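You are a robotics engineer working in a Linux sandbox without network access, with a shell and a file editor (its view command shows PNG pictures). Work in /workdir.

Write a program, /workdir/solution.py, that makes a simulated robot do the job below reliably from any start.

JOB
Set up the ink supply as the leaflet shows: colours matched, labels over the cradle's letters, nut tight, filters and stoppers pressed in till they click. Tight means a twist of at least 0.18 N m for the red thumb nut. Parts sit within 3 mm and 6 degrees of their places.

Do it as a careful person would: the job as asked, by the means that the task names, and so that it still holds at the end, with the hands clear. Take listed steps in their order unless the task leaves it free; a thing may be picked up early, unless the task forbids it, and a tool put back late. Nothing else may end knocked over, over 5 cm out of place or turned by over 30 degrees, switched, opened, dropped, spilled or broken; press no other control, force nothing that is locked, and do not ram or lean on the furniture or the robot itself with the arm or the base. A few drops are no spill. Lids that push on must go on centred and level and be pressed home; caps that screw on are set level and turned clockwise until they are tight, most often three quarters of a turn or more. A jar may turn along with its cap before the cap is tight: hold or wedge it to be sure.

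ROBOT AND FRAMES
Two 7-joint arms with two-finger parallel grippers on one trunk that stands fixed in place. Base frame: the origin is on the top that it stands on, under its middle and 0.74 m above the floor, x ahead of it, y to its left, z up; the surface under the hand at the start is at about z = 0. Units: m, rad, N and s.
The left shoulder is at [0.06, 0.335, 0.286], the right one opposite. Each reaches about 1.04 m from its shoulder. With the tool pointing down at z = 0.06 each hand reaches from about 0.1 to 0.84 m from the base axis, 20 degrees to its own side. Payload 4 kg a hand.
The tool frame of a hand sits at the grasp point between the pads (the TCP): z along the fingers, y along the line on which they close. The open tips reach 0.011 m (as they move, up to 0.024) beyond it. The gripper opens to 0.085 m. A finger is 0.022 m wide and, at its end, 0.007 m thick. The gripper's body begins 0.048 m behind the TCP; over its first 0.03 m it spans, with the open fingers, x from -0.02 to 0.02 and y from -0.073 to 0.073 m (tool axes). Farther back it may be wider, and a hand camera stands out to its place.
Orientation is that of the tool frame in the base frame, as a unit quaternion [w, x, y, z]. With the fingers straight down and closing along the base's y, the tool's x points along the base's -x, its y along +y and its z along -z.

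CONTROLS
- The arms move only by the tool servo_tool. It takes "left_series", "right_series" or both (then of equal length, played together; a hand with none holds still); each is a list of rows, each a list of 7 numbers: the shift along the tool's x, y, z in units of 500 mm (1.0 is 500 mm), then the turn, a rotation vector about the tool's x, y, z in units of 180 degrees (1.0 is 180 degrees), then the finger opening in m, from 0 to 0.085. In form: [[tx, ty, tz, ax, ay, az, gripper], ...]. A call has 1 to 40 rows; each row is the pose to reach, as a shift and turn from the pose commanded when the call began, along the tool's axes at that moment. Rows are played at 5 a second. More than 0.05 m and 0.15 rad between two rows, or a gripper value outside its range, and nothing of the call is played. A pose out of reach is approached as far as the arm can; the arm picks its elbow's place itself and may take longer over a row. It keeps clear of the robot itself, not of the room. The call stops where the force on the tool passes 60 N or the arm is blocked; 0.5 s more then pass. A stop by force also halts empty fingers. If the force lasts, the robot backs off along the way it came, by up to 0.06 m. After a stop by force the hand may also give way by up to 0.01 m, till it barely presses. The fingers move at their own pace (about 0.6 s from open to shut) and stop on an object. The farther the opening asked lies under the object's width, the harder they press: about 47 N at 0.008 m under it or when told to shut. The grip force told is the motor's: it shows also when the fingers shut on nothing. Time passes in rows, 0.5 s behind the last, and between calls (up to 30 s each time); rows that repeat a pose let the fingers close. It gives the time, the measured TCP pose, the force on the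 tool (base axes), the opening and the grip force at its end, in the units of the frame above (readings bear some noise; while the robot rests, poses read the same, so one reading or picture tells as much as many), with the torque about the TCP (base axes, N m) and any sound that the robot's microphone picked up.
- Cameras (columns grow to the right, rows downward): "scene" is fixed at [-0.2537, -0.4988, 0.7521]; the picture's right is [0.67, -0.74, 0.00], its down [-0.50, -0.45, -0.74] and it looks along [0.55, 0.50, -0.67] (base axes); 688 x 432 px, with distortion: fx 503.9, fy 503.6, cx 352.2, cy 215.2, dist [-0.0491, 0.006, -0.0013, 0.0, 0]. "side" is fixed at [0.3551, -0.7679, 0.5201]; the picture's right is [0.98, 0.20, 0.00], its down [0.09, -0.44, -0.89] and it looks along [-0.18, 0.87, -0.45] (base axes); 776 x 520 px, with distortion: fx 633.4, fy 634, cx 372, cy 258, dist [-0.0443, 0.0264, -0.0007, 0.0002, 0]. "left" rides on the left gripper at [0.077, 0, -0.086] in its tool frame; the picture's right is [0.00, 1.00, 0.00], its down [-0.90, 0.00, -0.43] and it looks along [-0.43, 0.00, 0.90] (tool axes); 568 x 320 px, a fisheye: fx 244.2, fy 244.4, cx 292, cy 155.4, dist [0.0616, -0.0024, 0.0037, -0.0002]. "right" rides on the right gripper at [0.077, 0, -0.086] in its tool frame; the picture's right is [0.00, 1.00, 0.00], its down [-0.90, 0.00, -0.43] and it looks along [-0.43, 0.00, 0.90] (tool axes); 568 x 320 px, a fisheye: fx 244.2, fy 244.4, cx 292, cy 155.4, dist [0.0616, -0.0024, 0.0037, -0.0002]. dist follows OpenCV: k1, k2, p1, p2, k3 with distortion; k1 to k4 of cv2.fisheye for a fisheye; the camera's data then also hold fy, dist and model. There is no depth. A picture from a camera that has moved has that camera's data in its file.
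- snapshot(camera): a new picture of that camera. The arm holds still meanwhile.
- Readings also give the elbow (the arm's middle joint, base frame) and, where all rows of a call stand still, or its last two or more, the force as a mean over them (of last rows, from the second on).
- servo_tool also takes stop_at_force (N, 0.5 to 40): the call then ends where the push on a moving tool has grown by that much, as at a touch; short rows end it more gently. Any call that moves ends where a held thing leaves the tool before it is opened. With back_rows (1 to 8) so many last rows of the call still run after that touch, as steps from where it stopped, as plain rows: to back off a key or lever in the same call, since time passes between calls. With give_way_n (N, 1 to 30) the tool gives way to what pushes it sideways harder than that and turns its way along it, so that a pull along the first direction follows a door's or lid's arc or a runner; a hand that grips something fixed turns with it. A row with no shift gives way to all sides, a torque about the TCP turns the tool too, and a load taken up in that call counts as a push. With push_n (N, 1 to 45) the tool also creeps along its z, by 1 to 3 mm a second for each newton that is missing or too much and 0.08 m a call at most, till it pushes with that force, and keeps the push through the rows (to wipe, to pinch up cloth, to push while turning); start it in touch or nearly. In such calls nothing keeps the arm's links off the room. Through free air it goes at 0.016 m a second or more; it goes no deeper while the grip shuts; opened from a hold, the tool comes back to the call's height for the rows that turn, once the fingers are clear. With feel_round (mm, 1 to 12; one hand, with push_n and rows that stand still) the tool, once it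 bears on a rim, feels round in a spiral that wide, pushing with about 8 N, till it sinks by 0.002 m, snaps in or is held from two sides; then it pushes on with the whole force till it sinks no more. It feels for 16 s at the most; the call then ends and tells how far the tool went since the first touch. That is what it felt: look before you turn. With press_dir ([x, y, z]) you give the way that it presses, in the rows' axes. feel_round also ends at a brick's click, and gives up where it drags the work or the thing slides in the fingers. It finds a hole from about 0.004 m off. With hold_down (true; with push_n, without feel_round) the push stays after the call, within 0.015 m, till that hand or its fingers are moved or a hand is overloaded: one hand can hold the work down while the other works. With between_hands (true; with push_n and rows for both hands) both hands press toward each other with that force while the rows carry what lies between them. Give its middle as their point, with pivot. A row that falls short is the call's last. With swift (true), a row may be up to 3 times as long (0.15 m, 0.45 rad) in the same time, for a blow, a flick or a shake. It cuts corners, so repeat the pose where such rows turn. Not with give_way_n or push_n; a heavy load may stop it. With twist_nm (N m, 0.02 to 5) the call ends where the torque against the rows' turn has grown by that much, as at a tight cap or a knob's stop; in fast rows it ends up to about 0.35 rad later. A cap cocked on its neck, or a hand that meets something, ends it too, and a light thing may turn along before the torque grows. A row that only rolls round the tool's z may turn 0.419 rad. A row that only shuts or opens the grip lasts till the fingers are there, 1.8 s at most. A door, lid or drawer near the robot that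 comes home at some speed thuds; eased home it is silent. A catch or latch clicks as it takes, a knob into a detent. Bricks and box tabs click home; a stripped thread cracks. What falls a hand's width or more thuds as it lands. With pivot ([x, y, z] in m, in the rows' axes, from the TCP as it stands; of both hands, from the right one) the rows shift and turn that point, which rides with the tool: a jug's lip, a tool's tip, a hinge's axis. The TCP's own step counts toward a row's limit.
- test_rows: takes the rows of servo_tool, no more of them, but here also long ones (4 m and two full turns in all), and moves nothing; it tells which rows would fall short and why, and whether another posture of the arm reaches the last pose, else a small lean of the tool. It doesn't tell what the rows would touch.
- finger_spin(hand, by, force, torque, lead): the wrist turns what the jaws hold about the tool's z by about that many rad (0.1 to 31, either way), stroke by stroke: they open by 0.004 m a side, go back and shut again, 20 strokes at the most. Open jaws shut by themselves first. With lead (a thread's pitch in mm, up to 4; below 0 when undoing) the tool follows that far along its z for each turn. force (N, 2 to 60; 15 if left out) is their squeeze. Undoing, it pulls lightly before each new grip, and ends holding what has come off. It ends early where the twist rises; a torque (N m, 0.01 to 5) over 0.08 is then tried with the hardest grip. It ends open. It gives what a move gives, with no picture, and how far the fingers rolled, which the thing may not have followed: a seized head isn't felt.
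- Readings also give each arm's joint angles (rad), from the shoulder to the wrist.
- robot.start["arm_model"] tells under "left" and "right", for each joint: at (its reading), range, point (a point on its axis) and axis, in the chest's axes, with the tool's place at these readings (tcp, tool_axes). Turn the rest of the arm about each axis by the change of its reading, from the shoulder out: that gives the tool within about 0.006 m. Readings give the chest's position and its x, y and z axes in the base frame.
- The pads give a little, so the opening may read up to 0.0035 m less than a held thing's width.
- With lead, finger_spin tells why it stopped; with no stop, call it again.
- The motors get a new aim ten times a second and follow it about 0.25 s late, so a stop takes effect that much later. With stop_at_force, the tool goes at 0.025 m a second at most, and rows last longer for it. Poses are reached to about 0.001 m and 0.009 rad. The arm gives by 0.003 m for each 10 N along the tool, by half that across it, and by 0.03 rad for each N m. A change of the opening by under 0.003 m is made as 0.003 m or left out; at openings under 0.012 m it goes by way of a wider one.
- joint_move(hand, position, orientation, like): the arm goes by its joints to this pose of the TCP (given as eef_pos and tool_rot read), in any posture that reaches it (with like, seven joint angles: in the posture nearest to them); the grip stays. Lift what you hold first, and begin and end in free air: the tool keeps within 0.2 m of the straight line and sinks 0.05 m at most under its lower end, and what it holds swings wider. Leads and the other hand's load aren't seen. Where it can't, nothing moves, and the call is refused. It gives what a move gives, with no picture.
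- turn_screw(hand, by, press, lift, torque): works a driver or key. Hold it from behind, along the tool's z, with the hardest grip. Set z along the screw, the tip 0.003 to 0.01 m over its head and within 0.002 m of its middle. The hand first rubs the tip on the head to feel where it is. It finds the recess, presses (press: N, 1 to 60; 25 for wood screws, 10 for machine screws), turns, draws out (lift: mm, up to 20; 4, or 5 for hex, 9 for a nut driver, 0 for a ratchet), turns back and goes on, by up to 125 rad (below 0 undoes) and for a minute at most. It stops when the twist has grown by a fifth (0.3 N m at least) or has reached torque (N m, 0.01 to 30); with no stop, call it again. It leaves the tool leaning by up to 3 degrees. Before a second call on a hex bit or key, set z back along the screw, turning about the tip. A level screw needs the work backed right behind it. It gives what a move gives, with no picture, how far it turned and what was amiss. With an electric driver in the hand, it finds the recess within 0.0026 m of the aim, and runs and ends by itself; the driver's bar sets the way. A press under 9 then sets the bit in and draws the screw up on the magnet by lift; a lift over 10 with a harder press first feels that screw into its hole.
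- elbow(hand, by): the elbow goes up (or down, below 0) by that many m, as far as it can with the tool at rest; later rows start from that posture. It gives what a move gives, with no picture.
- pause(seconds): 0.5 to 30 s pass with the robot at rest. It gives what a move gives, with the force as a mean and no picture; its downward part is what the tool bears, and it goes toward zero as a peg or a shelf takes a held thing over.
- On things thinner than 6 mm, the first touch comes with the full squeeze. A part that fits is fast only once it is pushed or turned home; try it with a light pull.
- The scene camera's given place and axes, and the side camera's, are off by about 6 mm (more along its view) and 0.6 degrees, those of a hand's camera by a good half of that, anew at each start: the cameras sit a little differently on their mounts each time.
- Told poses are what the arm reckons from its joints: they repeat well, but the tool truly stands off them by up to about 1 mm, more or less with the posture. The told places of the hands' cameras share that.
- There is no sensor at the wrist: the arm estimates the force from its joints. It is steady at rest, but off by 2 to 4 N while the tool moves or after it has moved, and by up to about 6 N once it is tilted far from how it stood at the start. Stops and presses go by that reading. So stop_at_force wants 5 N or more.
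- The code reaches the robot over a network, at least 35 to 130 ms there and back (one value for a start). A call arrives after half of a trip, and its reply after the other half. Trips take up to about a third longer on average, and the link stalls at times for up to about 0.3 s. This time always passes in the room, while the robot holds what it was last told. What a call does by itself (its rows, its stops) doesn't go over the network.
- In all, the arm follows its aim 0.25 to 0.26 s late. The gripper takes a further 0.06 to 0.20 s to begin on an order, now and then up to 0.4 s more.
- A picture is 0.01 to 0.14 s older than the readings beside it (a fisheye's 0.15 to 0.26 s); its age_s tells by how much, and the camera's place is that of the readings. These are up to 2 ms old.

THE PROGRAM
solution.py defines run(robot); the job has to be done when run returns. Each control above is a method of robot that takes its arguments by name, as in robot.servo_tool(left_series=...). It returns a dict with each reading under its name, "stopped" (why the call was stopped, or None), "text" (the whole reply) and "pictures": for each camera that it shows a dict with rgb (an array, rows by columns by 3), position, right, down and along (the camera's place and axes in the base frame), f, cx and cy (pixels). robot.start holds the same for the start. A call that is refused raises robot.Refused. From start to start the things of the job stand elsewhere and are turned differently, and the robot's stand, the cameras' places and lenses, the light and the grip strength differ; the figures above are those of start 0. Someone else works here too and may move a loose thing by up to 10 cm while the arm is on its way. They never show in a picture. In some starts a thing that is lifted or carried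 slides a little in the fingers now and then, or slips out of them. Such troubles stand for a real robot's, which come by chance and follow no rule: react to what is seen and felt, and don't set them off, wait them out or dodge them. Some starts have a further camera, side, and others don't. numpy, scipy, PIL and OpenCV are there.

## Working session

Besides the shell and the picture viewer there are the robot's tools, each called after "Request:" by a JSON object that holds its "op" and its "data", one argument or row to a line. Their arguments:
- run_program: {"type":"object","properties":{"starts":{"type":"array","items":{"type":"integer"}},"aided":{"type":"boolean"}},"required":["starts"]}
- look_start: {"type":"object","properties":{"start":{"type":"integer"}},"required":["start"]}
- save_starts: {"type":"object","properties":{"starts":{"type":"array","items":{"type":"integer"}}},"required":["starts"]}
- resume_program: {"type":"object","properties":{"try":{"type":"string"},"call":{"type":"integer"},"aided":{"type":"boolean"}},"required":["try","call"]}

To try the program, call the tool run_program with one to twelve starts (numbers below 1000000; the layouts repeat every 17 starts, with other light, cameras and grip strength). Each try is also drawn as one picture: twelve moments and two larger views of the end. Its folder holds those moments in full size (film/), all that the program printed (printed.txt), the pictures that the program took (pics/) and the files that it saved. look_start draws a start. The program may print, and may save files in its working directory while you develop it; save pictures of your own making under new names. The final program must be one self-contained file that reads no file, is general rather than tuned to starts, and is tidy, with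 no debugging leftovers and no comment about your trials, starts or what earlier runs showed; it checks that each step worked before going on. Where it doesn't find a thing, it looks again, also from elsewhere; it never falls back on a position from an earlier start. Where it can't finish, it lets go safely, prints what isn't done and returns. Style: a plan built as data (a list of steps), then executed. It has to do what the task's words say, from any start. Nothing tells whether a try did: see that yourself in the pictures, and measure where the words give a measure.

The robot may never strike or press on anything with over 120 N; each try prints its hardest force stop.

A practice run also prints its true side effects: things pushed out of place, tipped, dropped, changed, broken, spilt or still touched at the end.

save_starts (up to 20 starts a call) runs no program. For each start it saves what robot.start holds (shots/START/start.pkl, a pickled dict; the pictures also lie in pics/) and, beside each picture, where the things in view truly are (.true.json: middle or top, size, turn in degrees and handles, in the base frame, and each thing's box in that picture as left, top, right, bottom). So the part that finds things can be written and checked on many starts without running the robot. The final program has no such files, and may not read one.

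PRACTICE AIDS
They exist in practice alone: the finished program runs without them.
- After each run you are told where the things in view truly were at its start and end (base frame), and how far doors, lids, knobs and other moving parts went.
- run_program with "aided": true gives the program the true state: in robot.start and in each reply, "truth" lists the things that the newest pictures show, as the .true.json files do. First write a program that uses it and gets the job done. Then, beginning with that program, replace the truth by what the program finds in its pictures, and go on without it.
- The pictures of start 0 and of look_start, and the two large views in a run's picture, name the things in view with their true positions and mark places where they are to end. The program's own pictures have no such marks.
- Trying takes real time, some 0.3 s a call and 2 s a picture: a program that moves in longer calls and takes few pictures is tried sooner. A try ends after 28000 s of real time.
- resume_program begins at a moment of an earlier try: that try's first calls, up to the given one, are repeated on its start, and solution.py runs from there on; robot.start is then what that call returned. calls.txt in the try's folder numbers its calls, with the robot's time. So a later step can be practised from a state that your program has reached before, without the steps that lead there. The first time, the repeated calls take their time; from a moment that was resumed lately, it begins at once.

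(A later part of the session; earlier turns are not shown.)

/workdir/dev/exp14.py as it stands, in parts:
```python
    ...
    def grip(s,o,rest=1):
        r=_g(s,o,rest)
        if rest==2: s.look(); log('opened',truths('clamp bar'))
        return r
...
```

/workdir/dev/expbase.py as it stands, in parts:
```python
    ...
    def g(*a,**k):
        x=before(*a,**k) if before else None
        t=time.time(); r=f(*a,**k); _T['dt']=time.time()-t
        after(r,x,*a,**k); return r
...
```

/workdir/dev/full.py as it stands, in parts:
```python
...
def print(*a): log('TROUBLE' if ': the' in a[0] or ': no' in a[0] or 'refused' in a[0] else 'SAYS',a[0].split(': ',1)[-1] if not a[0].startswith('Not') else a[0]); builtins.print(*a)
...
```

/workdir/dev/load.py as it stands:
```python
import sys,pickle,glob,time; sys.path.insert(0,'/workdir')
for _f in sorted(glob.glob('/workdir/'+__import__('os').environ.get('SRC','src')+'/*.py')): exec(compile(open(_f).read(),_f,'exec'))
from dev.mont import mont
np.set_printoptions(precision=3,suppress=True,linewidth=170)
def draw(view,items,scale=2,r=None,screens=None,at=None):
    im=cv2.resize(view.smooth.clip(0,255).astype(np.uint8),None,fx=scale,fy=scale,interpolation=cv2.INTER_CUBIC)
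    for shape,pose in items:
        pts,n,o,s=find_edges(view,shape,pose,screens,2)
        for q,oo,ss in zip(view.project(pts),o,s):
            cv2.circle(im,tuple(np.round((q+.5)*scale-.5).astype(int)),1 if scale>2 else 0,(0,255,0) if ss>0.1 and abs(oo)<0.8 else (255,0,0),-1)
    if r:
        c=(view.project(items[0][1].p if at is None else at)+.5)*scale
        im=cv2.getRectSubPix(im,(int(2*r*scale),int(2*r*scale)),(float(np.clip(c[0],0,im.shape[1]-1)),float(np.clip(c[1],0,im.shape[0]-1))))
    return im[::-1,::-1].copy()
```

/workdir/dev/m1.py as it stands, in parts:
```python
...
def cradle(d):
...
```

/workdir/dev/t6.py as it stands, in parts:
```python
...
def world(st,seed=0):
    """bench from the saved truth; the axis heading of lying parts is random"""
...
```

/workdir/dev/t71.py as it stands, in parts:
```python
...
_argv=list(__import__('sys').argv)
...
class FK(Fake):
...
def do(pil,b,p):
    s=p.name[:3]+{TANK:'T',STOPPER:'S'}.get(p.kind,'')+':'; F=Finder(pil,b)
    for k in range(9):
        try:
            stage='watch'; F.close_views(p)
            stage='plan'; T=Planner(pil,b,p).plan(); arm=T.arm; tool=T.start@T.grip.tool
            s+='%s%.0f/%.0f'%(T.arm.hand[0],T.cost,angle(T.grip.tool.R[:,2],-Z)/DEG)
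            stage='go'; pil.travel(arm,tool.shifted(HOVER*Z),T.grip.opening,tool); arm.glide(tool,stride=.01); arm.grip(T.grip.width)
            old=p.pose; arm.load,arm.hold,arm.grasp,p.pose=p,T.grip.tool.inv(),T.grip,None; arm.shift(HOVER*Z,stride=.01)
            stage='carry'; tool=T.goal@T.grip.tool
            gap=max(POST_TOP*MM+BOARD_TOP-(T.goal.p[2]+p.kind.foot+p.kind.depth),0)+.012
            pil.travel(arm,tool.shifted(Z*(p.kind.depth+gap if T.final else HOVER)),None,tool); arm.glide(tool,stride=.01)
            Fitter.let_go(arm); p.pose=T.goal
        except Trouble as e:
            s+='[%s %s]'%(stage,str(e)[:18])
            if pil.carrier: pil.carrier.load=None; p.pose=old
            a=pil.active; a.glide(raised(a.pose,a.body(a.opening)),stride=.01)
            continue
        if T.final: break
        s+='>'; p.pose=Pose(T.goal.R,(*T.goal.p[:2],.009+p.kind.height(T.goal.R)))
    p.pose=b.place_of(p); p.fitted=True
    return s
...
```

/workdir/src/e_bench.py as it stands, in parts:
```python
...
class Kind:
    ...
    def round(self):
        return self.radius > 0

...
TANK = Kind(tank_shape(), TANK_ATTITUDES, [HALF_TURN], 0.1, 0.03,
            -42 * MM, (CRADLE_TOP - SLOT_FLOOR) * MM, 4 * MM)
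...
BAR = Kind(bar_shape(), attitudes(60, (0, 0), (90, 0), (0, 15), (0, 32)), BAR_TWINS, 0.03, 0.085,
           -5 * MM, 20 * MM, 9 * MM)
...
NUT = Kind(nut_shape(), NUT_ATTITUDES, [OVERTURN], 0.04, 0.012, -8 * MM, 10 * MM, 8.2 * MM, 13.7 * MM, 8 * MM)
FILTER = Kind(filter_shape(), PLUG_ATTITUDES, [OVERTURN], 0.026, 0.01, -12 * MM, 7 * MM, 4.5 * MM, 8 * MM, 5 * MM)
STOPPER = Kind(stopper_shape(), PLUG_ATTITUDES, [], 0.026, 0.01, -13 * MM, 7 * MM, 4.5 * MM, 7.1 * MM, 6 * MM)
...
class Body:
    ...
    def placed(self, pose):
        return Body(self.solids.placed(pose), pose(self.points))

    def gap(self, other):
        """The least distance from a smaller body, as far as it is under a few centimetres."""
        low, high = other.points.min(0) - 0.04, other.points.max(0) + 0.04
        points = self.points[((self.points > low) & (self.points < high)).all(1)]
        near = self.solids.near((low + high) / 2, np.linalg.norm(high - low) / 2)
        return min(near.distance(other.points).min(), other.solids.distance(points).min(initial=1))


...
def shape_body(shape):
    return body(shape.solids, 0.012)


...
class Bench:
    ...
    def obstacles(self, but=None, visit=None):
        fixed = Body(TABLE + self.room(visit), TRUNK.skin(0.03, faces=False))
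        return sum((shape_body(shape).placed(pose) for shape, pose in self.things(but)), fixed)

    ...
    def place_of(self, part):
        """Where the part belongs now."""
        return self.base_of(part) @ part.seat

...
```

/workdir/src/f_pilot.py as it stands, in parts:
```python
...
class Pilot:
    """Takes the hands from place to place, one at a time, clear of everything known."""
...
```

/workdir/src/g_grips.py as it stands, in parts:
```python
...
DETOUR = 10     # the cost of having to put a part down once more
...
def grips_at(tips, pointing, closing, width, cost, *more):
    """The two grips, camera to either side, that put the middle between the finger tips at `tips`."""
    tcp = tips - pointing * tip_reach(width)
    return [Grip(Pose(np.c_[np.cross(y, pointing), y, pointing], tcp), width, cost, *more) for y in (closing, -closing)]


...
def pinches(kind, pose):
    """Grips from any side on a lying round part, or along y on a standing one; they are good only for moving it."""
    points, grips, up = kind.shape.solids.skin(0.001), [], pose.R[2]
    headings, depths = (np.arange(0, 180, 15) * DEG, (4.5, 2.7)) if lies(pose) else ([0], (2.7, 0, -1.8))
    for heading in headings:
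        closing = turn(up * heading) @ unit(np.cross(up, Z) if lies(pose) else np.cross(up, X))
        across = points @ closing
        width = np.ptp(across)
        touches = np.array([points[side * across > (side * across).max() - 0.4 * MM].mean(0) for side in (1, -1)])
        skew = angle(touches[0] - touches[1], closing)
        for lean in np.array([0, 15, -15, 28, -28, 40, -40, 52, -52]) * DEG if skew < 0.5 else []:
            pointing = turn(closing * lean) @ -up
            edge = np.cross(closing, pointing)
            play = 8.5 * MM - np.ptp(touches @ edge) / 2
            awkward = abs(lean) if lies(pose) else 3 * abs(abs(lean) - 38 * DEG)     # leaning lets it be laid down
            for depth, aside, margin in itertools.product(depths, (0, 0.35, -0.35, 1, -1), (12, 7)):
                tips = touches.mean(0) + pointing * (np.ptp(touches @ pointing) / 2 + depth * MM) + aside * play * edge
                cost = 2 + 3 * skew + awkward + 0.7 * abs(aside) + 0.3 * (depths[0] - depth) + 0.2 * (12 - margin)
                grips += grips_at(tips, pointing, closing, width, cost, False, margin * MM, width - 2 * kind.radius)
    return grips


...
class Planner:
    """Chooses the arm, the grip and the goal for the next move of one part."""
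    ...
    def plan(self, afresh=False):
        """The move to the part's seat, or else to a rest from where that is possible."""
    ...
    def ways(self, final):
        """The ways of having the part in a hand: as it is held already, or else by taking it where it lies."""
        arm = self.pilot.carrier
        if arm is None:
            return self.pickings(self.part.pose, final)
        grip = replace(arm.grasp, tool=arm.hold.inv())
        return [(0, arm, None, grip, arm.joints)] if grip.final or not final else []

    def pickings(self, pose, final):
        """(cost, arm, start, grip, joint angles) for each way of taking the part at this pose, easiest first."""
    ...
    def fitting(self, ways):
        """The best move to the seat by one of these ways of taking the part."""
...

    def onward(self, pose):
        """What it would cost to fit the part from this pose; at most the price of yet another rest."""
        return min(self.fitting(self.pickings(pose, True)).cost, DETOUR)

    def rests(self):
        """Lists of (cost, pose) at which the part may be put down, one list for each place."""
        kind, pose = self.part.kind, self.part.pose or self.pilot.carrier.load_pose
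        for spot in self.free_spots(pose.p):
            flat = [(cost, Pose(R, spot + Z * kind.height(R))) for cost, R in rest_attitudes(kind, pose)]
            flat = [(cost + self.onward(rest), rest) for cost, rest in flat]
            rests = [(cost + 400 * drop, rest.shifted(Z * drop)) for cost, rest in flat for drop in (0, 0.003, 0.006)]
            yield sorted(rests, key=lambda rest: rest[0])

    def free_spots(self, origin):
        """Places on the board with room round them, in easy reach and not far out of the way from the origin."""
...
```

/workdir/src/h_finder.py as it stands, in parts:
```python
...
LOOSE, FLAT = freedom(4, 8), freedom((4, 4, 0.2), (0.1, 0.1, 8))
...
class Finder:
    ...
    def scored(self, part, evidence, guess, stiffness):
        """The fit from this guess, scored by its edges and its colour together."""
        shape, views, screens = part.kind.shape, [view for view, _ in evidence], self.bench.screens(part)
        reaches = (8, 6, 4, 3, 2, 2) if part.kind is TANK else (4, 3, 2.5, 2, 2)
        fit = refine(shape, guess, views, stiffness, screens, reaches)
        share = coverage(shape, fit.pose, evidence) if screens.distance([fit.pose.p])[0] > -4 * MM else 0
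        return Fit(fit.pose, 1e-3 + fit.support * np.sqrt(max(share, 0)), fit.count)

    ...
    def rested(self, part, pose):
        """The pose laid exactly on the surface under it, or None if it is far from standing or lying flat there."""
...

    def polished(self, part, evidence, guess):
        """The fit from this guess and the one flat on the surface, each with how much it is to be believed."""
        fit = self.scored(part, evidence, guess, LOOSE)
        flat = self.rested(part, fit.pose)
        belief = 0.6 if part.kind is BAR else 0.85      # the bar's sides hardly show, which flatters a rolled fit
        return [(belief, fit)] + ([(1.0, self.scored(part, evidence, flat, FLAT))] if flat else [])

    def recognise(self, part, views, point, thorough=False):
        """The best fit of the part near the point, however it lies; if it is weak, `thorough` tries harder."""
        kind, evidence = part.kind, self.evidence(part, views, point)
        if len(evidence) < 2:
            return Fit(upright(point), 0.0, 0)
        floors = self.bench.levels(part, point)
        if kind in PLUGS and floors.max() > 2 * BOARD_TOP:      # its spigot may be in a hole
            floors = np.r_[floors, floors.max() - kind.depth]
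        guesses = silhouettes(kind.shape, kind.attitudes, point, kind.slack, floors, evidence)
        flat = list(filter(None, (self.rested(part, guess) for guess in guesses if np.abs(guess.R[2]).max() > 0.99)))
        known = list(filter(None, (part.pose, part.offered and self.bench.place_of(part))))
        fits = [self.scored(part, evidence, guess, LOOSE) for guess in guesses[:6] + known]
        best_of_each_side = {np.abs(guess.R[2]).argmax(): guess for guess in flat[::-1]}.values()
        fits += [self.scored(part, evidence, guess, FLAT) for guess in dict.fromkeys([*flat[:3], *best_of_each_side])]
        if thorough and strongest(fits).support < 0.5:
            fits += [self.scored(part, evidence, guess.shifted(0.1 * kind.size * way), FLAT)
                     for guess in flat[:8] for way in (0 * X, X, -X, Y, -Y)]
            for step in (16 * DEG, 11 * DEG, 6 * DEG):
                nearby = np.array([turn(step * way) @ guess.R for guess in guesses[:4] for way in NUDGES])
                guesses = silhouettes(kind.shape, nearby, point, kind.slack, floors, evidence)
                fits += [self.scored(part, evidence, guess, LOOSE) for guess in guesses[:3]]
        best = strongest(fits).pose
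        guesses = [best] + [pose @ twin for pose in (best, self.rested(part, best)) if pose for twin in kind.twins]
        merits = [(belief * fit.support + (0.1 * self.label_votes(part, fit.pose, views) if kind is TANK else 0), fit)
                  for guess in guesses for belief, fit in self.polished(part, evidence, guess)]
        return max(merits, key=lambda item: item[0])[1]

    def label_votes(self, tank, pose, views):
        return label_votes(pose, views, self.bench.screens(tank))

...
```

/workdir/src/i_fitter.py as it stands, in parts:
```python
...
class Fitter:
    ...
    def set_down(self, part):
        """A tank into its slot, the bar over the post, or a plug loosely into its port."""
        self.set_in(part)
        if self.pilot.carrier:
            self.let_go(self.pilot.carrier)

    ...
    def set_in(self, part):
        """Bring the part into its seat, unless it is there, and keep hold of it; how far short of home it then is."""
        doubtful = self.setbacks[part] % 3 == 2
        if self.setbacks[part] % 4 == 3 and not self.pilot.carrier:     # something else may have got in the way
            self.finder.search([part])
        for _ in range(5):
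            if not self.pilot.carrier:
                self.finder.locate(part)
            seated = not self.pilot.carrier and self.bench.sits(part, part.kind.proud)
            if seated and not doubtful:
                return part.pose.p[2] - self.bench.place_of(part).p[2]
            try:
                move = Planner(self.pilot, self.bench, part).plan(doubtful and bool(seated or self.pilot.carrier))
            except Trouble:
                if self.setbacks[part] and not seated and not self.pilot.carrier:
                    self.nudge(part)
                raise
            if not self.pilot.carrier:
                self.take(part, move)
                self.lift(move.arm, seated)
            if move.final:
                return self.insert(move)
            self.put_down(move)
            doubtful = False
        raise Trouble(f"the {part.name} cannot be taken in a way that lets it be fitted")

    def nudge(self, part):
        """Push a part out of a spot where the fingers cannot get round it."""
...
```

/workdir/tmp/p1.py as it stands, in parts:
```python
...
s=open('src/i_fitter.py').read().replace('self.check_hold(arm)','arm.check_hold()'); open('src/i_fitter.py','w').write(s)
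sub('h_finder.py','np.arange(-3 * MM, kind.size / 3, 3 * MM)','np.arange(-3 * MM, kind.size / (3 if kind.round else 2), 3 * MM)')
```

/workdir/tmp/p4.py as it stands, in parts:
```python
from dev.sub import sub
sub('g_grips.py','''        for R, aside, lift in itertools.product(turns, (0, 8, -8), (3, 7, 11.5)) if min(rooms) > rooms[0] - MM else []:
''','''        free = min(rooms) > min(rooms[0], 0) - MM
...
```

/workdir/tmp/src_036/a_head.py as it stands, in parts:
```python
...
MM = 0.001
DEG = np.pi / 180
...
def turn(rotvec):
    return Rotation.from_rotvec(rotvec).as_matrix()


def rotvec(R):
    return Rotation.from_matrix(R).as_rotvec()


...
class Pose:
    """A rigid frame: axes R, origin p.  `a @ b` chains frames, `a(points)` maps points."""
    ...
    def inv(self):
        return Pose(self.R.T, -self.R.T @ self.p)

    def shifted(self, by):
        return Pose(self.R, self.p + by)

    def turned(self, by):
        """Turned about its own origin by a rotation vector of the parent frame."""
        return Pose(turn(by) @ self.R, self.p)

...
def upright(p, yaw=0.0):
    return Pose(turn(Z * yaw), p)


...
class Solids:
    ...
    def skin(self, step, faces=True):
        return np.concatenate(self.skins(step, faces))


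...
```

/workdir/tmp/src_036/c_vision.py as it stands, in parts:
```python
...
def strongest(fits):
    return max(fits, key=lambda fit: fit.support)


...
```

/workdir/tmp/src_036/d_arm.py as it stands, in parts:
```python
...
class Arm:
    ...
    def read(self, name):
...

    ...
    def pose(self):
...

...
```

View /workdir/tmp/a.png

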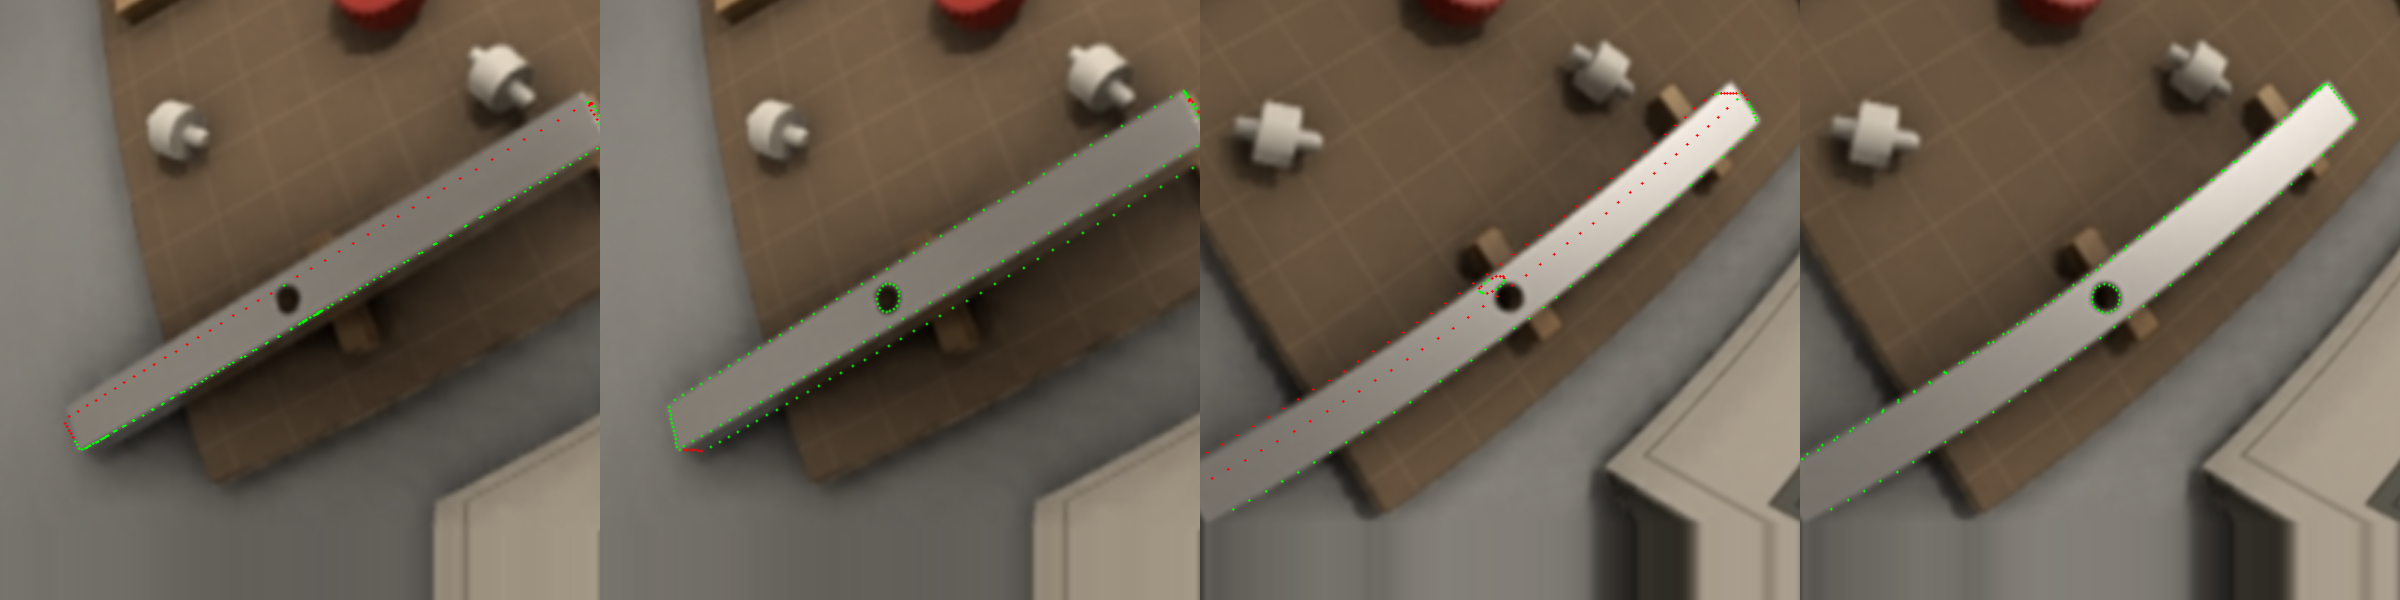

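```bash
cd /workdir; PYTHONPATH=. python3 - <<'E'
from dev.sub import sub
sub('h_finder.py','''    def polished(self, part, evidence, guess):
        """The fit from this guess and the one flat on the surface, each with how much it is to be believed."""
        fit = self.scored(part, evidence, guess, LOOSE)
        flat = self.rested(part, fit.pose)
        belief = 0.6 if part.kind is BAR else 0.85      # the bar's sides hardly show, which flatters a rolled fit
        return [(belief, fit)] + ([(1.0, self.scored(part, evidence, flat, FLAT))] if flat else [])
''','''    def polished(self, part, evidence, views, pose):
        """The best fit from this pose and from its twins; one that is flat on a surface is believed more readily."""
        twins = [start @ twin for start in (pose, self.rested(part, pose)) if start for twin in part.kind.twins]
        leaning = [self.scored(part, evidence, guess, LOOSE) for guess in [pose] + twins]
        flat = [self.scored(part, evidence, guess, FLAT) for fit in leaning if (guess := self.rested(part, fit.pose))]
        belief = 0.6 if part.kind is BAR else 0.85      # the bar's sides hardly show, which flatters a rolled fit

        def merit(fit):
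            label = self.label_votes(part, fit.pose, views) if part.kind is TANK else 0
            return fit.support * (1 if fit in flat else belief) + 0.1 * label

        return max(leaning + flat, key=merit)
''','''        best = strongest(fits).pose
        guesses = [best] + [pose @ twin for pose in (best, self.rested(part, best)) if pose for twin in kind.twins]
        merits = [(belief * fit.support + (0.1 * self.label_votes(part, fit.pose, views) if kind is TANK else 0), fit)
                  for guess in guesses for belief, fit in self.polished(part, evidence, guess)]
        return max(merits, key=lambda item: item[0])[1]
''','''        best = self.polished(part, evidence, views, strongest(fits).pose)
        return self.polished(part, evidence, views, best.pose) if thorough and best.support < 0.5 else best
''')
E
R="030_start72 030_start73 030_start78 030_start79 030_start80 030_start81 030_start82 030_start84 032_start85 032_start86 032_start87 032_start88 032_start92 032_start93 036_start109 036_start115 036_start209 036_start213 036_start215 036_start220"
OMP_NUM_THREADS=1 timeout 560 python3 dev/t85.py tmp/reg_new.txt $R
cat > dev/cmp.py <<'E'
a=[l.split() for l in open('tmp/reg_old.txt')]; b=[l.split() for l in open('tmp/reg_new.txt')]
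import numpy as np
print(len(a),len(b),'time',sum(float(x[-1]) for x in a),sum(float(x[-1]) for x in b))
te=lambda x:min(abs(float(x[5])-float(x[6])),abs(180-float(x[5])-float(x[6])))
for L in (a,b): print('mean pos',np.mean([float(x[4]) for x in L]),'tilt err',np.mean([te(x) for x in L]),'n>6',sum(te(x)>6 for x in L))
for x,y in zip(a,b):
    dy=abs((float(x[7])-float(y[7])+180)%360-180)
    if abs(float(x[4])-float(y[4]))>0.5 or abs(te(x)-te(y))>2 or te(y)>6 or float(y[4])>3 or dy>10 and ('tank' in x[2] and 'filter' not in x[2] or 'stopper' in x[2] and abs(float(x[5])-90)<50): print(*x[:8],'|',*y[3:8])
E
python3 dev/cmp.py
```

```text
298 298 time 187.8 198.6
mean pos 1.201006711409396 tilt err 1.6979865771812082 n>6 8
mean pos 1.1906040268456377 tilt err 0.6241610738255033 n>6 0
030_start72 247 clamp_bar 0.80 1.0 0 4 -90 | 0.70 0.9 0 0 90
030_start73 189 clamp_bar 0.79 1.4 0 8 -90 | 0.74 1.4 0 0 -90
030_start84 184 clamp_bar 0.70 1.5 0 12 -90 | 0.63 1.5 0 0 -90
032_start85 203 clamp_bar 0.81 1.1 0 3 90 | 0.78 1.1 0 0 -90
032_start86 214 clamp_bar 0.58 1.5 0 6 -90 | 0.55 1.6 0 0 -90
032_start87 189 clamp_bar 0.64 1.0 0 4 90 | 0.61 0.9 0 0 -90
032_start88 272 clamp_bar 0.68 1.4 0 6 90 | 0.61 1.0 0 0 90
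032_start92 252 clamp_bar 0.74 1.4 0 4 -90 | 0.73 1.1 0 0 90
032_start93 242 clamp_bar 0.65 1.4 0 15 -90 | 0.54 0.6 0 0 -90
036_start115 236 clamp_bar 0.67 3.9 0 15 90 | 0.43 2.0 0 0 90
036_start213 186 clamp_bar 0.69 1.8 0 15 90 | 0.56 2.1 0 0 -90
036_start220 187 clamp_bar 0.44 1.1 0 100 -0 | 0.64 1.5 0 180 90
036_start220 193 clamp_bar 0.45 1.3 0 101 0 | 0.64 1.4 0 180 90
036_start220 202 clamp_bar 0.43 1.6 9 109 3 | 0.69 1.5 9 170 90
```

```bash
cd /workdir; for f in 72 74 75 76 77 78 79 80 82; do echo "== t$f"; head -3 dev/t$f.py | cut -c1-200; done; cat dev/t72.py; sed -n 1,40p dev/t6.py
```

```text
== t72
import sys; sys.argv=['x','0']
exec(open('/workdir/dev/t71.py').read().split("if _argv[1]")[0])
exec(open('/workdir/dev/rv.py').read().split('\n',1)[1])
== t74
import sys; A=list(sys.argv); sys.argv=['x','0']
exec(open('/workdir/dev/t71.py').read().split("if _argv[1]")[0])
exec(open('/workdir/dev/rv.py').read().split('\n',1)[1])
== t75
import sys; A=list(sys.argv); sys.argv=['x','0']
exec(open('/workdir/dev/t71.py').read().split("if _argv[1]")[0])
exec(open('/workdir/dev/rv.py').read().split('\n',1)[1])
== t76
import sys; A=list(sys.argv); sys.argv=['x','0']
exec(open('/workdir/dev/t71.py').read().split("if _argv[1]")[0])
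exec(open('/workdir/dev/rv.py').read().split('\n',1)[1])
== t77
import resource,os
print('python %.0f'%rss())
== t78
exec(open('/workdir/dev/rv.py').read())
b,lens,s=state('runs/032_start88/s_p13.pkl'); V=views('032_start88',lens)
P=np.array([.114,-.328,.007]); ims=[]
== t79
# coverage map for a dropped stopper: python3 dev/t79.py RUN step
import sys; A=list(sys.argv); sys.argv=['x','0']
exec(open('/workdir/dev/t71.py').read().split("if _argv[1]")[0])
== t80
import sys; A=list(sys.argv); sys.argv=['x','0']
exec(open('/workdir/dev/t71.py').read().split("if _argv[1]")[0])
exec(open('/workdir/dev/rv.py').read().split('\n',1)[1])
== t82
# nudge planning for parts dropped against walls: python3 dev/t82.py RUN seed count
import sys; A=list(sys.argv); sys.argv=['x','0']
exec(open('/workdir/dev/t71.py').read().split("if _argv[1]")[0])
import sys; sys.argv=['x','0']
exec(open('/workdir/dev/t71.py').read().split("if _argv[1]")[0])
exec(open('/workdir/dev/rv.py').read().split('\n',1)[1])
b,lens,s=state('runs/030_start80/s_r688.pkl'); R=FK(0,globals()); pil=Pilot(R,b)
_route0=Pilot._route
def _route1(self,arm,target,onward,hand,obstacles):
    try: return _route0(self,arm,target,onward,hand,obstacles)
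    except Trouble:
        print('ROUTE',arm.hand,arm.pose.p,arm.joints,'to',target.p,target.R[:,2],'gaps',obstacles.gap(hand.placed(arm.pose)),obstacles.gap(hand.placed(target)))
        q,s=arm.chain.postures(onward); print(len(q),q[np.argsort(s)[:3]],np.sort(s)[:3])
        for k in np.argsort(s)[:3]:
            J=arm.chain.place(q[k])[0]; L=np.linspace(J[3],J[5],5); top=arm.chain.follow(q[k],onward,raised(target,hand))
            print('forearm',obstacles.solids.distance(L),TRUNK.distance(L),top)
            if top is not None:
                J,_,T=arm.chain.place(top); L=np.linspace(J[3],J[5],5); print('   top',obstacles.solids.distance(L),TRUNK.distance(L),obstacles.gap(hand.placed(T)),L[0],L[-1])
        raise
Pilot._route=_route1
print([do(pil,b,p) for p in b.parts if not p.fitted])
exec(open('/workdir/dev/load.py').read())
BC={k:c for c,ks in (((.265,.05),(0,4,5,12)),((.365,-.35),(1,7,16)),((.365,-.25),(2,)),((.365,-.15),(3,6,8,9,10,14,15)),((.365,-.05),(11,)),((.315,-.1),(13,))) for k in ks}
def world(st,seed=0):
    """bench from the saved truth; the axis heading of lying parts is random"""
    b=Bench(); rng=np.random.default_rng(st+100*seed); txt=open('truth_all.txt').read().split('-- ')[1:][st].split('\n')[1:]
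    free=lambda k,c:next(p for p in b.parts if p.kind is k and p.pose is None and p.colour==c)
    for l in txt:
        if not l.strip() or 'box' in l: continue
        w=l.split(); name=' '.join(w[:-5]); x,y,z,yaw,tilt=map(float,w[-5:])
        if name=='clamp bar': b.board=upright((x-.11,y+.21,0)); free(BAR,'white').pose=upright((x,y,z),yaw*DEG)
        elif name=='ink tank cradle': b.cradle=upright((x,y,.009),yaw*DEG)
        elif 'nut' in name: free(NUT,'red').pose=upright((x,y,z))
        elif 'ink tank' in name:
            R=turn(Z*yaw*DEG) if tilt<5 else turn(-X*tilt*DEG)@turn(Z*((np.pi if st==1 else 0) if st in(1,8,12) else np.pi/2))
            free(TANK,w[0]).pose=Pose(R,(x,y,z))@Pose(None,(0,0,-.006))
        elif 'filter' in name or 'stopper' in name:
            k=FILTER if 'filter' in name else STOPPER
            h=(yaw+90*rng.choice([-1,1]))*DEG if seed<2 else rng.uniform(0,7)
            if tilt not in (0,91,180):
                rack=BOARD.solids[1:2].placed(upright((*BC[st],0))); h=min(np.arange(0,360,90)*DEG,key=lambda a:rack.distance([(x+.005*np.cos(a),y+.005*np.sin(a),.015)])[0])+(np.pi if tilt>90 else 0)+rng.uniform(-.3,.3)
            R=turn(Z*h)@turn(Y*(tilt if tilt!=91 else 90)*DEG); P=Pose(R,(x,y,z))@Pose(None,(0,0,.0005 if k is FILTER else .0035))
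            if tilt==91: P.p[2]=(0.009 if z>.012 else 0)+k.radius
            free(k,'cream' if k is FILTER else w[0]).pose=P
    return b
if __name__=='__main__':
  seed=int(sys.argv[1])
  for st in map(int,sys.argv[2:]):
    class R: start=pickle.load(open(f'shots/{st}/start.pkl','rb'))
    b=world(st,seed); pil=Pilot(R,b); out=[]; t=time.time()
    if st in(1,7,16): pil.crew=pil.arms[1:]
    for p in b.parts:
        s=p.name[:3]+{TANK:'T',STOPPER:'S'}.get(p.kind,'')+':'
        for k in range(4):
            try: T=Planner(pil,b,p).plan()
            except Trouble: s+='NONE'; break
            pil.active=T.arm; p.pose=T.goal
            s+='%s%.0f/%.0f'%(T.arm.hand[0],T.cost,angle(T.grip.tool.R[:,2],-Z)/DEG)
            if T.final: break
            s+='>'; s+='H'*(p.kind in PLUGS and not lies(T.goal)); p.pose=T.goal if s[-1]=='H' else Pose(T.goal.R,(*T.goal.p[:2],.009+p.kind.height(T.goal.R)))
        p.pose=b.place_of(p); p.fitted=True; out.append(s)
```

```bash
cd /workdir; cat > dev/t86.py <<'E'
# random drops of every kind on the kinematic stand-in: python3 dev/t86.py seed seconds
import sys; A=list(sys.argv); sys.argv=['x','0']
exec(open('/workdir/dev/t71.py').read().split("if _argv[1]")[0].replace("s+='>'; p.pose=","s+='>'; T.goal=upright(T.goal.p,T.goal.yaw) if p.kind is BAR else T.goal; p.pose=").replace("range(9)","range(5)"))
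rng=np.random.default_rng(int(A[1])); t0=time.time()
CASES=[('tank side',0,(0,90)),('tank front',1,(90,0)),('tank back',2,(-90,0)),('tank up',3,(0,0)),('tank head',1,(180,0)),('bar side',4,(90,0)),('bar flat',4,(0,0)),('bar over',4,(180,0)),
       ('nut up',5,(0,0)),('nut over',5,(180,0)),('nut edge',5,(90,0)),('filter',7,(90,0)),('stopper',11,(90,0)),('stopper head',12,(180,0))]
if len(A)>3: CASES=[c for c in CASES if c[0].startswith(A[3])]
while time.time()-t0<float(A[2]):
  for name,k,tip in CASES:
    if time.time()-t0>float(A[2]): break
    st=int(rng.integers(17)); b=world(st,0); p=b.parts[k]; old=p.pose.p
    for q in b.parts[:k]: q.pose,q.fitted=b.place_of(q),True
    for _ in range(300):
        R=turn(Z*rng.uniform(0,7))@Rotation.from_euler('xy',tip,degrees=True).as_matrix(); u=rng.uniform()
        c=(u*old+(1-u)*b.cradle.p+rng.normal(0,.05,3))*[1,1,0]; on=(np.abs(b.board.inv()(c))<(.14,.31,1)).all()
        h=p.kind.radius if p.kind.round and tip[0]==90 else -(shape_body(p.kind.shape).points@R[2]).min()
        p.pose=Pose(R,c+Z*(h+.009*on))
        if b.obstacles(p).gap(shape_body(p.kind.shape).placed(p.pose.shifted(Z*.0015)))>0.001: break
    Rb=FK(st,globals()); pil=Pilot(Rb,b)
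    if st in(1,7,16): pil.crew=pil.arms[1:]
    at=(b.board.inv()(p.pose.p)*1000).round(); full=(p.pose.p.round(4).tolist(),rotvec(p.pose.R).round(4).tolist()); t=time.time()
    s=do(pil,b,p); print('FAIL' if s.endswith((']','>')) else 'ok  ',name,st,at[:2],s[:110],'%.0fs'%(time.time()-t),full if s.endswith((']','>')) else '',flush=True)
E
(OMP_NUM_THREADS=1 timeout 570 python3 dev/t86.py 1 440 > tmp/d1.txt 2>&1 & OMP_NUM_THREADS=1 timeout 570 python3 dev/t86.py 2 440 > tmp/d2.txt 2>&1; wait); cat tmp/d1.txt tmp/d2.txt | sort -k2,3 | cut -c1-200
```

```text
ok   bar flat 16 [-66.  84.] cla:r3/14 1s 
ok   bar flat 2 [ 75. -93.] cla:r4/14>r1/0 4s 
ok   bar flat 5 [  77. -235.] cla:r2/0 1s 
ok   bar flat 7 [  72. -240.] cla:r2/14 1s 
ok   bar flat 7 [ 44. -90.] cla:r2/14 1s 
ok   bar over 14 [-39. -96.] cla:l1/0 1s 
ok   bar over 16 [ 56. -76.] cla:r5/0>r3/14 4s 
ok   bar over 2 [ 88. -59.] cla:r2/14 1s 
ok   bar over 4 [  56. -151.] cla:r5/0>r1/0 4s 
ok   bar over 6 [ 68. -63.] cla:r2/14 1s 
ok   bar over 8 [ 87. -90.] cla:r2/14 1s 
ok   bar side 0 [  32. -149.] cla:l14/90>r2/0 9s 
ok   bar side 1 [35. 30.] cla:r17/90>r2/0 5s 
ok   bar side 10 [ 79. -82.] cla:r15/90>r1/0 9s 
ok   bar side 11 [52. 45.] cla:l14/90>l1/0 13s 
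ok   bar side 13 [  77. -138.] cla:r15/90>r2/0 16s 
ok   bar side 2 [  68. -123.] cla:r15/90>r1/0 8s 
ok   filter 10 [101. -17.] fil:r4/90>r2/50 6s 
ok   filter 13 [ 4. 71.] fil:l5/90>l2/41 6s 
ok   filter 6 [  42. -119.] fil:r6/90>l3/41 11s 
ok   filter 6 [ 39. -18.] fil:r7/103>l3/50 9s 
ok   filter 6 [-101. -112.] fil:l5/90>l2/50 9s 
ok   filter 7 [ -6. -79.] fil:r7/33 6s 
ok   nut edge 1 [  79. -139.] thu:r2/50 1s 
ok   nut edge 12 [  10. -178.] thu:l2/50 1s 
ok   nut edge 3 [-39.  81.] thu:l2/50 1s 
ok   nut over 1 [  50. -194.] thu:r8/140>r2/50 9s 
ok   nut over 10 [73. 40.] thu:l8/128>l2/50 11s 
ok   nut over 2 [119.  -1.] thu:r7/140>r2/41 11s 
ok   nut over 6 [ 85. -10.] thu:r7/128>r2/41 11s 
ok   nut over 7 [  35. -109.] thu:r10/128>r2/41 10s 
ok   nut over 9 [ 75. -77.] thu:r9/128>r3/50 15s 
ok   nut up 4 [-54. -65.] thu:l4/28>l1/0 12s 
ok   nut up 4 [110. -46.] thu:l0/0 1s 
ok   nut up 5 [-22. 185.] thu:r0/0 1s 
ok   nut up 6 [ 56. -74.] thu:r1/0 1s 
ok   nut up 7 [  35. -163.] thu:r1/0 1s 
ok   nut up 8 [-25. 138.] thu:r1/0 1s 
ok   stopper 10 [-71. -94.] cyaS:l6/105>l2/41 11s 
ok   stopper 13 [-173. -153.] cyaS:r12/41>r8/33 16s 
ok   stopper 13 [-81.  44.] cyaS:r8/33 10s 
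ok   stopper 14 [   6. -117.] cyaS:r7/90>r2/41 9s 
ok   stopper 14 [  -3. -303.] cyaS:r4/41 1s 
ok   stopper 7 [-232. -266.] cyaS:r7/90>r3/41 7s 
ok   stopper head 10 [-95. -54.] yelS:l9/140>l2/41 17s 
ok   stopper head 15 [-129. -322.] yelS:l13/128>l2/41 17s 
ok   stopper head 15 [-28. -35.] yelS:l9/140>l3/41 15s 
ok   stopper head 16 [-127. -107.] yelS:r10/140>r3/41 15s 
ok   stopper head 16 [-131. -204.] yelS:r10/140>r3/41 17s 
ok   stopper head 5 [-88. -44.] yelS:l12/140>l5/50 17s 
ok   tank back 14 [ 44. 103.] yelT:r13/112>l4/45>l1/0 30s 
ok   tank back 15 [ 26. 129.] yelT:l6/68>l1/0 16s 
ok   tank back 16 [82. 83.] yelT:r5/45>r3/15 6s 
ok   tank back 2 [ 62. 145.] yelT:r4/45>r1/15 9s 
ok   tank back 3 [ 78. 171.] yelT:l4/68>l1/0 8s 
ok   tank back 6 [ 61. 124.] yelT:r3/45>r1/0 8s 
ok   tank back 9 [ 54. 199.] yelT:l4/68>l1/0 10s 
ok   tank front 14 [ 93. 248.] cyaT:l8/112>r5/60 8s 
ok   tank front 15 [100. 251.] cyaT:l8/112>r4/45 8s 
ok   tank front 3 [  0. 114.] cyaT:l3/30 1s 
ok   tank front 3 [ -6. 280.] cyaT:r3/68>r0/0 9s 
ok   tank front 3 [-22. 120.] cyaT:l6/68>l3/60 8s 
ok   tank front 4 [ -4. 149.] cyaT:l4/45 2s 
ok   tank front 4 [-32. 157.] cyaT:r7/68>r0/0 9s 
ok   tank front 8 [ 31. 163.] cyaT:l4/68>l0/0 10s 
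ok   tank head 12 [ 86. 240.] cyaT:l11/135>r6/30 15s 
ok   tank head 2 [ 16. 183.] cyaT:l11/158>r4/45 17s 
ok   tank head 3 [ 20. 113.] cyaT:r9/135>l4/60 19s 
ok   tank head 9 [ 76. -77.] cyaT:r7/135>r3/45 9s 
ok   tank head 9 [-26.  53.] cyaT:r9/135>r3/60 25s 
ok   tank head 9 [-45. 114.] cyaT:l8/135>l3/45 8s 
ok   tank side 14 [-174.  343.] blaT:r8/90>r4/45 16s 
ok   tank side 14 [-95. 265.] blaT:r5/45 1s 
ok   tank side 15 [-19.  43.] blaT:l4/45>l0/0 8s 
ok   tank side 15 [-81. 151.] blaT:r8/90>r4/45 9s 
ok   tank side 16 [-23.  70.] blaT:r5/68>r2/15 5s 
ok   tank side 2 [-114.   16.] blaT:l7/90>l4/45 7s 
ok   tank side 3 [-27. 157.] blaT:r10/90>r4/45 14s 
ok   tank side 8 [ 56. 168.] blaT:l3/68>l0/0 9s 
ok   tank up 10 [ -5. 229.] magT:l1/0 2s 
ok   tank up 12 [-126.  100.] magT:r1/0 2s 
ok   tank up 12 [-93.  89.] magT:r1/0 2s 
ok   tank up 12 [-95. 172.] magT:r1/15 2s 
ok   tank up 14 [-70. 277.] magT:r1/0 2s 
ok   tank up 15 [115. -74.] magT:r1/0 1s 
ok   tank up 16 [-81. 240.] magT:r2/15 1s 
FAIL bar flat 13 [ 43. -93.] cla:[plan no way of moving t][plan no way of moving t][plan no way of moving t][plan no way of moving t][plan  3s ([0.3579, -0.1932, 0.014], [-0.0, -0.0, -2.1002])
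FAIL nut edge 12 [  85. -223.] thu:r5/90[carry the thumb nut has ]r5/90[carry the thumb nut has ]r5/90[carry the thumb nut has ]r5/90[carry t 30s ([0.35, -0.1733, 0.0227], [0.8473, 1.6513, 1.6513])
FAIL nut edge 16 [ 87. -43.] thu:r5/90[carry the thumb nut has ]r5/90[carry the thumb nut has ]r5/90[carry the thumb nut has ]r5/90[carry t 39s ([0.4522, -0.3934, 0.0227], [1.3541, -0.949, -0.949])
FAIL nut edge 4 [-78. -85.] thu:l5/90[carry the thumb nut has ]l5/90[carry the thumb nut has ]l5/90[carry the thumb nut has ]l5/90[carry t 36s ([0.1872, -0.035, 0.0227], [1.1099, -1.3523, -1.3523])
FAIL tank back 5 [-38. 140.] yelT:r13/90>r13/90>r13/90>r13/90>r13/90> 91s ([0.227, 0.1898, 0.033], [-1.4734, -0.6432, 0.6432])
FAIL tank head 4 [ 43. 271.] cyaT:[plan no way of moving t][plan no way of moving t][plan no way of moving t][plan no way of moving t][plan 53s ([0.3076, 0.3208, 0.063], [2.3208, -2.1175, -0.0])
```

```bash
cd /workdir; grep FAIL tmp/d1.txt tmp/d2.txt | cut -c1-60; grep -n "width" dev/fake.py | head; cat > dev/t87.py <<'E'
# one dropped pose: python3 dev/t87.py layout partindex "(pos,rotvec)"
import sys; A=list(sys.argv); sys.argv=['x','0']
exec(open('/workdir/dev/t71.py').read().split("if _argv[1]")[0])
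st,k=int(A[1]),int(A[2]); b=world(st,0); p=b.parts[k]
for q in b.parts[:k]: q.pose,q.fitted=b.place_of(q),True
pos,rv=eval(A[3]); p.pose=Pose(turn(rv),pos)
Rb=FK(st,globals()); pil=Pilot(Rb,b)
if st in(1,7,16): pil.crew=pil.arms[1:]
print('cradle',b.cradle.p,b.cradle.yaw/DEG,'board',b.board.p,'part',p.pose.p,'x',p.pose.R[:,0],'z',p.pose.R[:,2])
print([(q.name[:9],((q.pose.p-p.pose.p)*1000).round()) for q in b.parts if q is not p and np.linalg.norm(q.pose.p-p.pose.p)<.12])
P=Planner(pil,b,p); print('ways',len(P.ways(True)),len(P.ways(False)),'spots',P.free_spots(p.pose.p))
try:
    T=P.plan(); print(T.cost,T.final,T.grip.width,T.grip.give,T.goal.p,T.goal.R[:,2],(T.goal@T.grip.tool).R[:,2])
except Trouble as e:
    print(e)
    try: a,t,s=P.nudge(); print('nudge',a.hand,t.p,s)
    except Trouble as e: print(e)
E
export OMP_NUM_THREADS=1
python3 dev/t87.py 13 4 "([0.3579, -0.1932, 0.014], [-0.0, -0.0, -2.1002])"; python3 dev/t87.py 12 5 "([0.35, -0.1733, 0.0227], [0.8473, 1.6513, 1.6513])"
```

```text
tmp/d1.txt:FAIL nut edge 12 [  85. -223.] thu:r5/90[carry th
tmp/d1.txt:FAIL tank back 5 [-38. 140.] yelT:r13/90>r13/90>r
tmp/d2.txt:FAIL bar flat 13 [ 43. -93.] cla:[plan no way of 
tmp/d2.txt:FAIL nut edge 4 [-78. -85.] thu:l5/90[carry the t
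tmp/d2.txt:FAIL nut edge 16 [ 87. -43.] thu:r5/90[carry the 
tmp/d2.txt:FAIL tank head 4 [ 43. 271.] cyaT:[plan no way of
22:            r.update({h+'_eef_pos':T.p.tolist(),h+'_tool_rot':np.roll(Rotation.from_matrix(T.R).as_quat(),1).tolist(),h+'_joint angles':s.q[h].tolist(),h+'_gripper_width':s.w[h],h+'_ft_force':[0,0,0],h+'_ft_torque':[0,0,0],h+'_mean force':[0,0,0]})
cradle [ 0.241 -0.151  0.009] -12.0 board [ 0.315 -0.1    0.   ] part [ 0.358 -0.193  0.014] x [-0.505 -0.863  0.   ] z [0. 0. 1.]
[('black tan', array([-46.,  27.,  49.])), ('yellow ta', array([-83.,  35.,  49.])), ('thumb nut', array([45., 23.,  3.])), ('filter of', array([ -1., -56.,   3.]))]
ways 0 0 spots [array([0.295, 0.1  , 0.009]), array([0.235, 0.06 , 0.009]), array([0.235, 0.14 , 0.009]), array([0.335, 0.16 , 0.009])]
no way of moving the clamp bar is clear
nudge left [ 0.398 -0.097  0.036] [-0.019 -0.046  0.   ]
cradle [0.209 0.037 0.009] 42.0 board [0.265 0.05  0.   ] part [ 0.35  -0.173  0.023] x [-0.583  0.812  0.   ] z [ 0.812  0.583 -0.   ]
[('filter of', array([-9., 59., -6.]))]
ways 0 402 spots [array([ 0.305, -0.05 ,  0.009]), array([0.285, 0.21 , 0.009]), array([ 0.305, -0.17 ,  0.009]), array([0.165, 0.17 , 0.009])]
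5.682906163182765 False 0.01600035206066002 -0.01139964793933998 [ 0.305 -0.05   0.023] [0.809 0.588 0.   ] [ 0.  0. -1.]
```

```bash
cd /workdir; export OMP_NUM_THREADS=1; python3 dev/t87.py 5 2 "([0.227, 0.1898, 0.033], [-1.4734, -0.6432, 0.6432])" & python3 dev/t87.py 4 1 "([0.3076, 0.3208, 0.063], [2.3208, -2.1175, -0.0])" > tmp/x.txt; wait; cat tmp/x.txt
```

```text
cradle [0.245 0.099 0.009] -1.0 board [0.265 0.05  0.   ] part [0.227 0.19  0.033] x [ 0.68   0.733 -0.   ] z [-0.733  0.68  -0.   ]
[('cyan tank', array([-54., -90.,  30.]))]
ways 0 69 spots [array([0.285, 0.23 , 0.009]), array([0.185, 0.25 , 0.009]), array([ 0.305, -0.03 ,  0.009]), array([0.325, 0.29 , 0.009])]
14.064863182901576 False 0.03 0.0 [0.285 0.23  0.033] [-0.733  0.68  -0.   ] [ 0. -0. -1.]
cradle [0.216 0.063 0.009] 141.0 board [0.265 0.05  0.   ] part [0.308 0.321 0.063] x [ 0.091 -0.996 -0.   ] z [ 0.  0. -1.]
[('yellow ta', array([ 23., -69., -12.])), ('magenta t', array([-53., -32., -12.]))]
ways 0 42 spots [array([0.305, 0.15 , 0.009]), array([0.245, 0.19 , 0.009]), array([0.165, 0.25 , 0.009])]
15.280395892188672 False 0.03 0.0 [0.245 0.19  0.033] [-0.769  0.639 -0.   ] [-0.544  0.452 -0.707]
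```

```bash
cd /workdir; export OMP_NUM_THREADS=1; PYTHONPATH=. python3 - <<'E'
from dev.sub import sub
sub('g_grips.py','''        width = np.ptp(across)
''','''        width = np.ptp(across)
        give = width - np.ptp(points, axis=0).min()
''','''grips_at(tips, pointing, closing, width, cost, False, margin * MM, width - 2 * kind.radius)''',
'''grips_at(tips, pointing, closing, width, cost, False, margin * MM, give)''',
'''    def onward(self, pose):
        """What it would cost to fit the part from this pose; at most the price of yet another rest."""
        return min(self.fitting(self.pickings(pose, True)).cost, DETOUR)
''','''    def onward(self, rest, origin):
        """What it would cost to fit the part from the rest; at most another detour, dearer if it was hardly turned."""
        return min(self.fitting(self.pickings(rest, True)).cost, DETOUR + 3 * (origin.gap(rest)[1] < 1.2))
''','''self.onward(rest), rest)''','''self.onward(rest, pose), rest)''')
E
cat >> dev/t87.py <<'E'
if len(A)>4: print(do(pil,b,p))
E
python3 dev/t87.py 5 2 "([0.227, 0.1898, 0.033], [-1.4734, -0.6432, 0.6432])" 1 | tail -2 & python3 dev/t87.py 12 5 "([0.35, -0.1733, 0.0227], [0.8473, 1.6513, 1.6513])" 1 | tail -2 > tmp/x.txt; wait; cat tmp/x.txt
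python3 - <<'E'
exec(open('/workdir/dev/load.py').read())
for k in (NUT,FILTER,STOPPER):
    print(np.ptp(k.shape.solids.skin(0.001),axis=0)*1000, 2*k.radius, sorted({(round(g.width*1000,1),round(g.give*1000,1)) for g in pinches(k,Pose(turn(-Y*np.pi/2)))}))
E
```

```text
14.132332524500665 False 0.03 0.0 [ 0.305 -0.03   0.033] [ 0.68   0.733 -0.   ] [-0. -0. -1.]
yelT:r13/90>r4/45>r1/0
5.682906163182765 False 0.01600035206066002 3.5206066002074765e-07 [ 0.305 -0.05   0.023] [0.809 0.588 0.   ] [ 0.  0. -1.]
thu:r5/90>r2/50
[26.782 26.782 16.   ] 0.0274 [(np.float64(16.0), np.float64(0.0)), (np.float64(24.2), np.float64(8.2)), (np.float64(26.7), np.float64(10.7)), (np.float64(26.8), np.float64(10.8)), (np.float64(28.6), np.float64(12.6)), (np.float64(28.7), np.float64(12.7))]
[16.   16.   23.15] 0.016 [(np.float64(16.0), np.float64(0.0)), (np.float64(18.0), np.float64(2.0)), (np.float64(18.9), np.float64(2.9)), (np.float64(22.2), np.float64(6.2)), (np.float64(23.2), np.float64(7.2)), (np.float64(23.5), np.float64(7.5))]
[14.169 14.169 19.   ] 0.014199999999999999 [(np.float64(14.2), np.float64(0.0)), (np.float64(16.6), np.float64(2.4)), (np.float64(17.9), np.float64(3.8)), (np.float64(19.0), np.float64(4.8)), (np.float64(19.9), np.float64(5.8)), (np.float64(20.7), np.float64(6.6)), (np.float64(21.0), np.float64(6.9))]
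```

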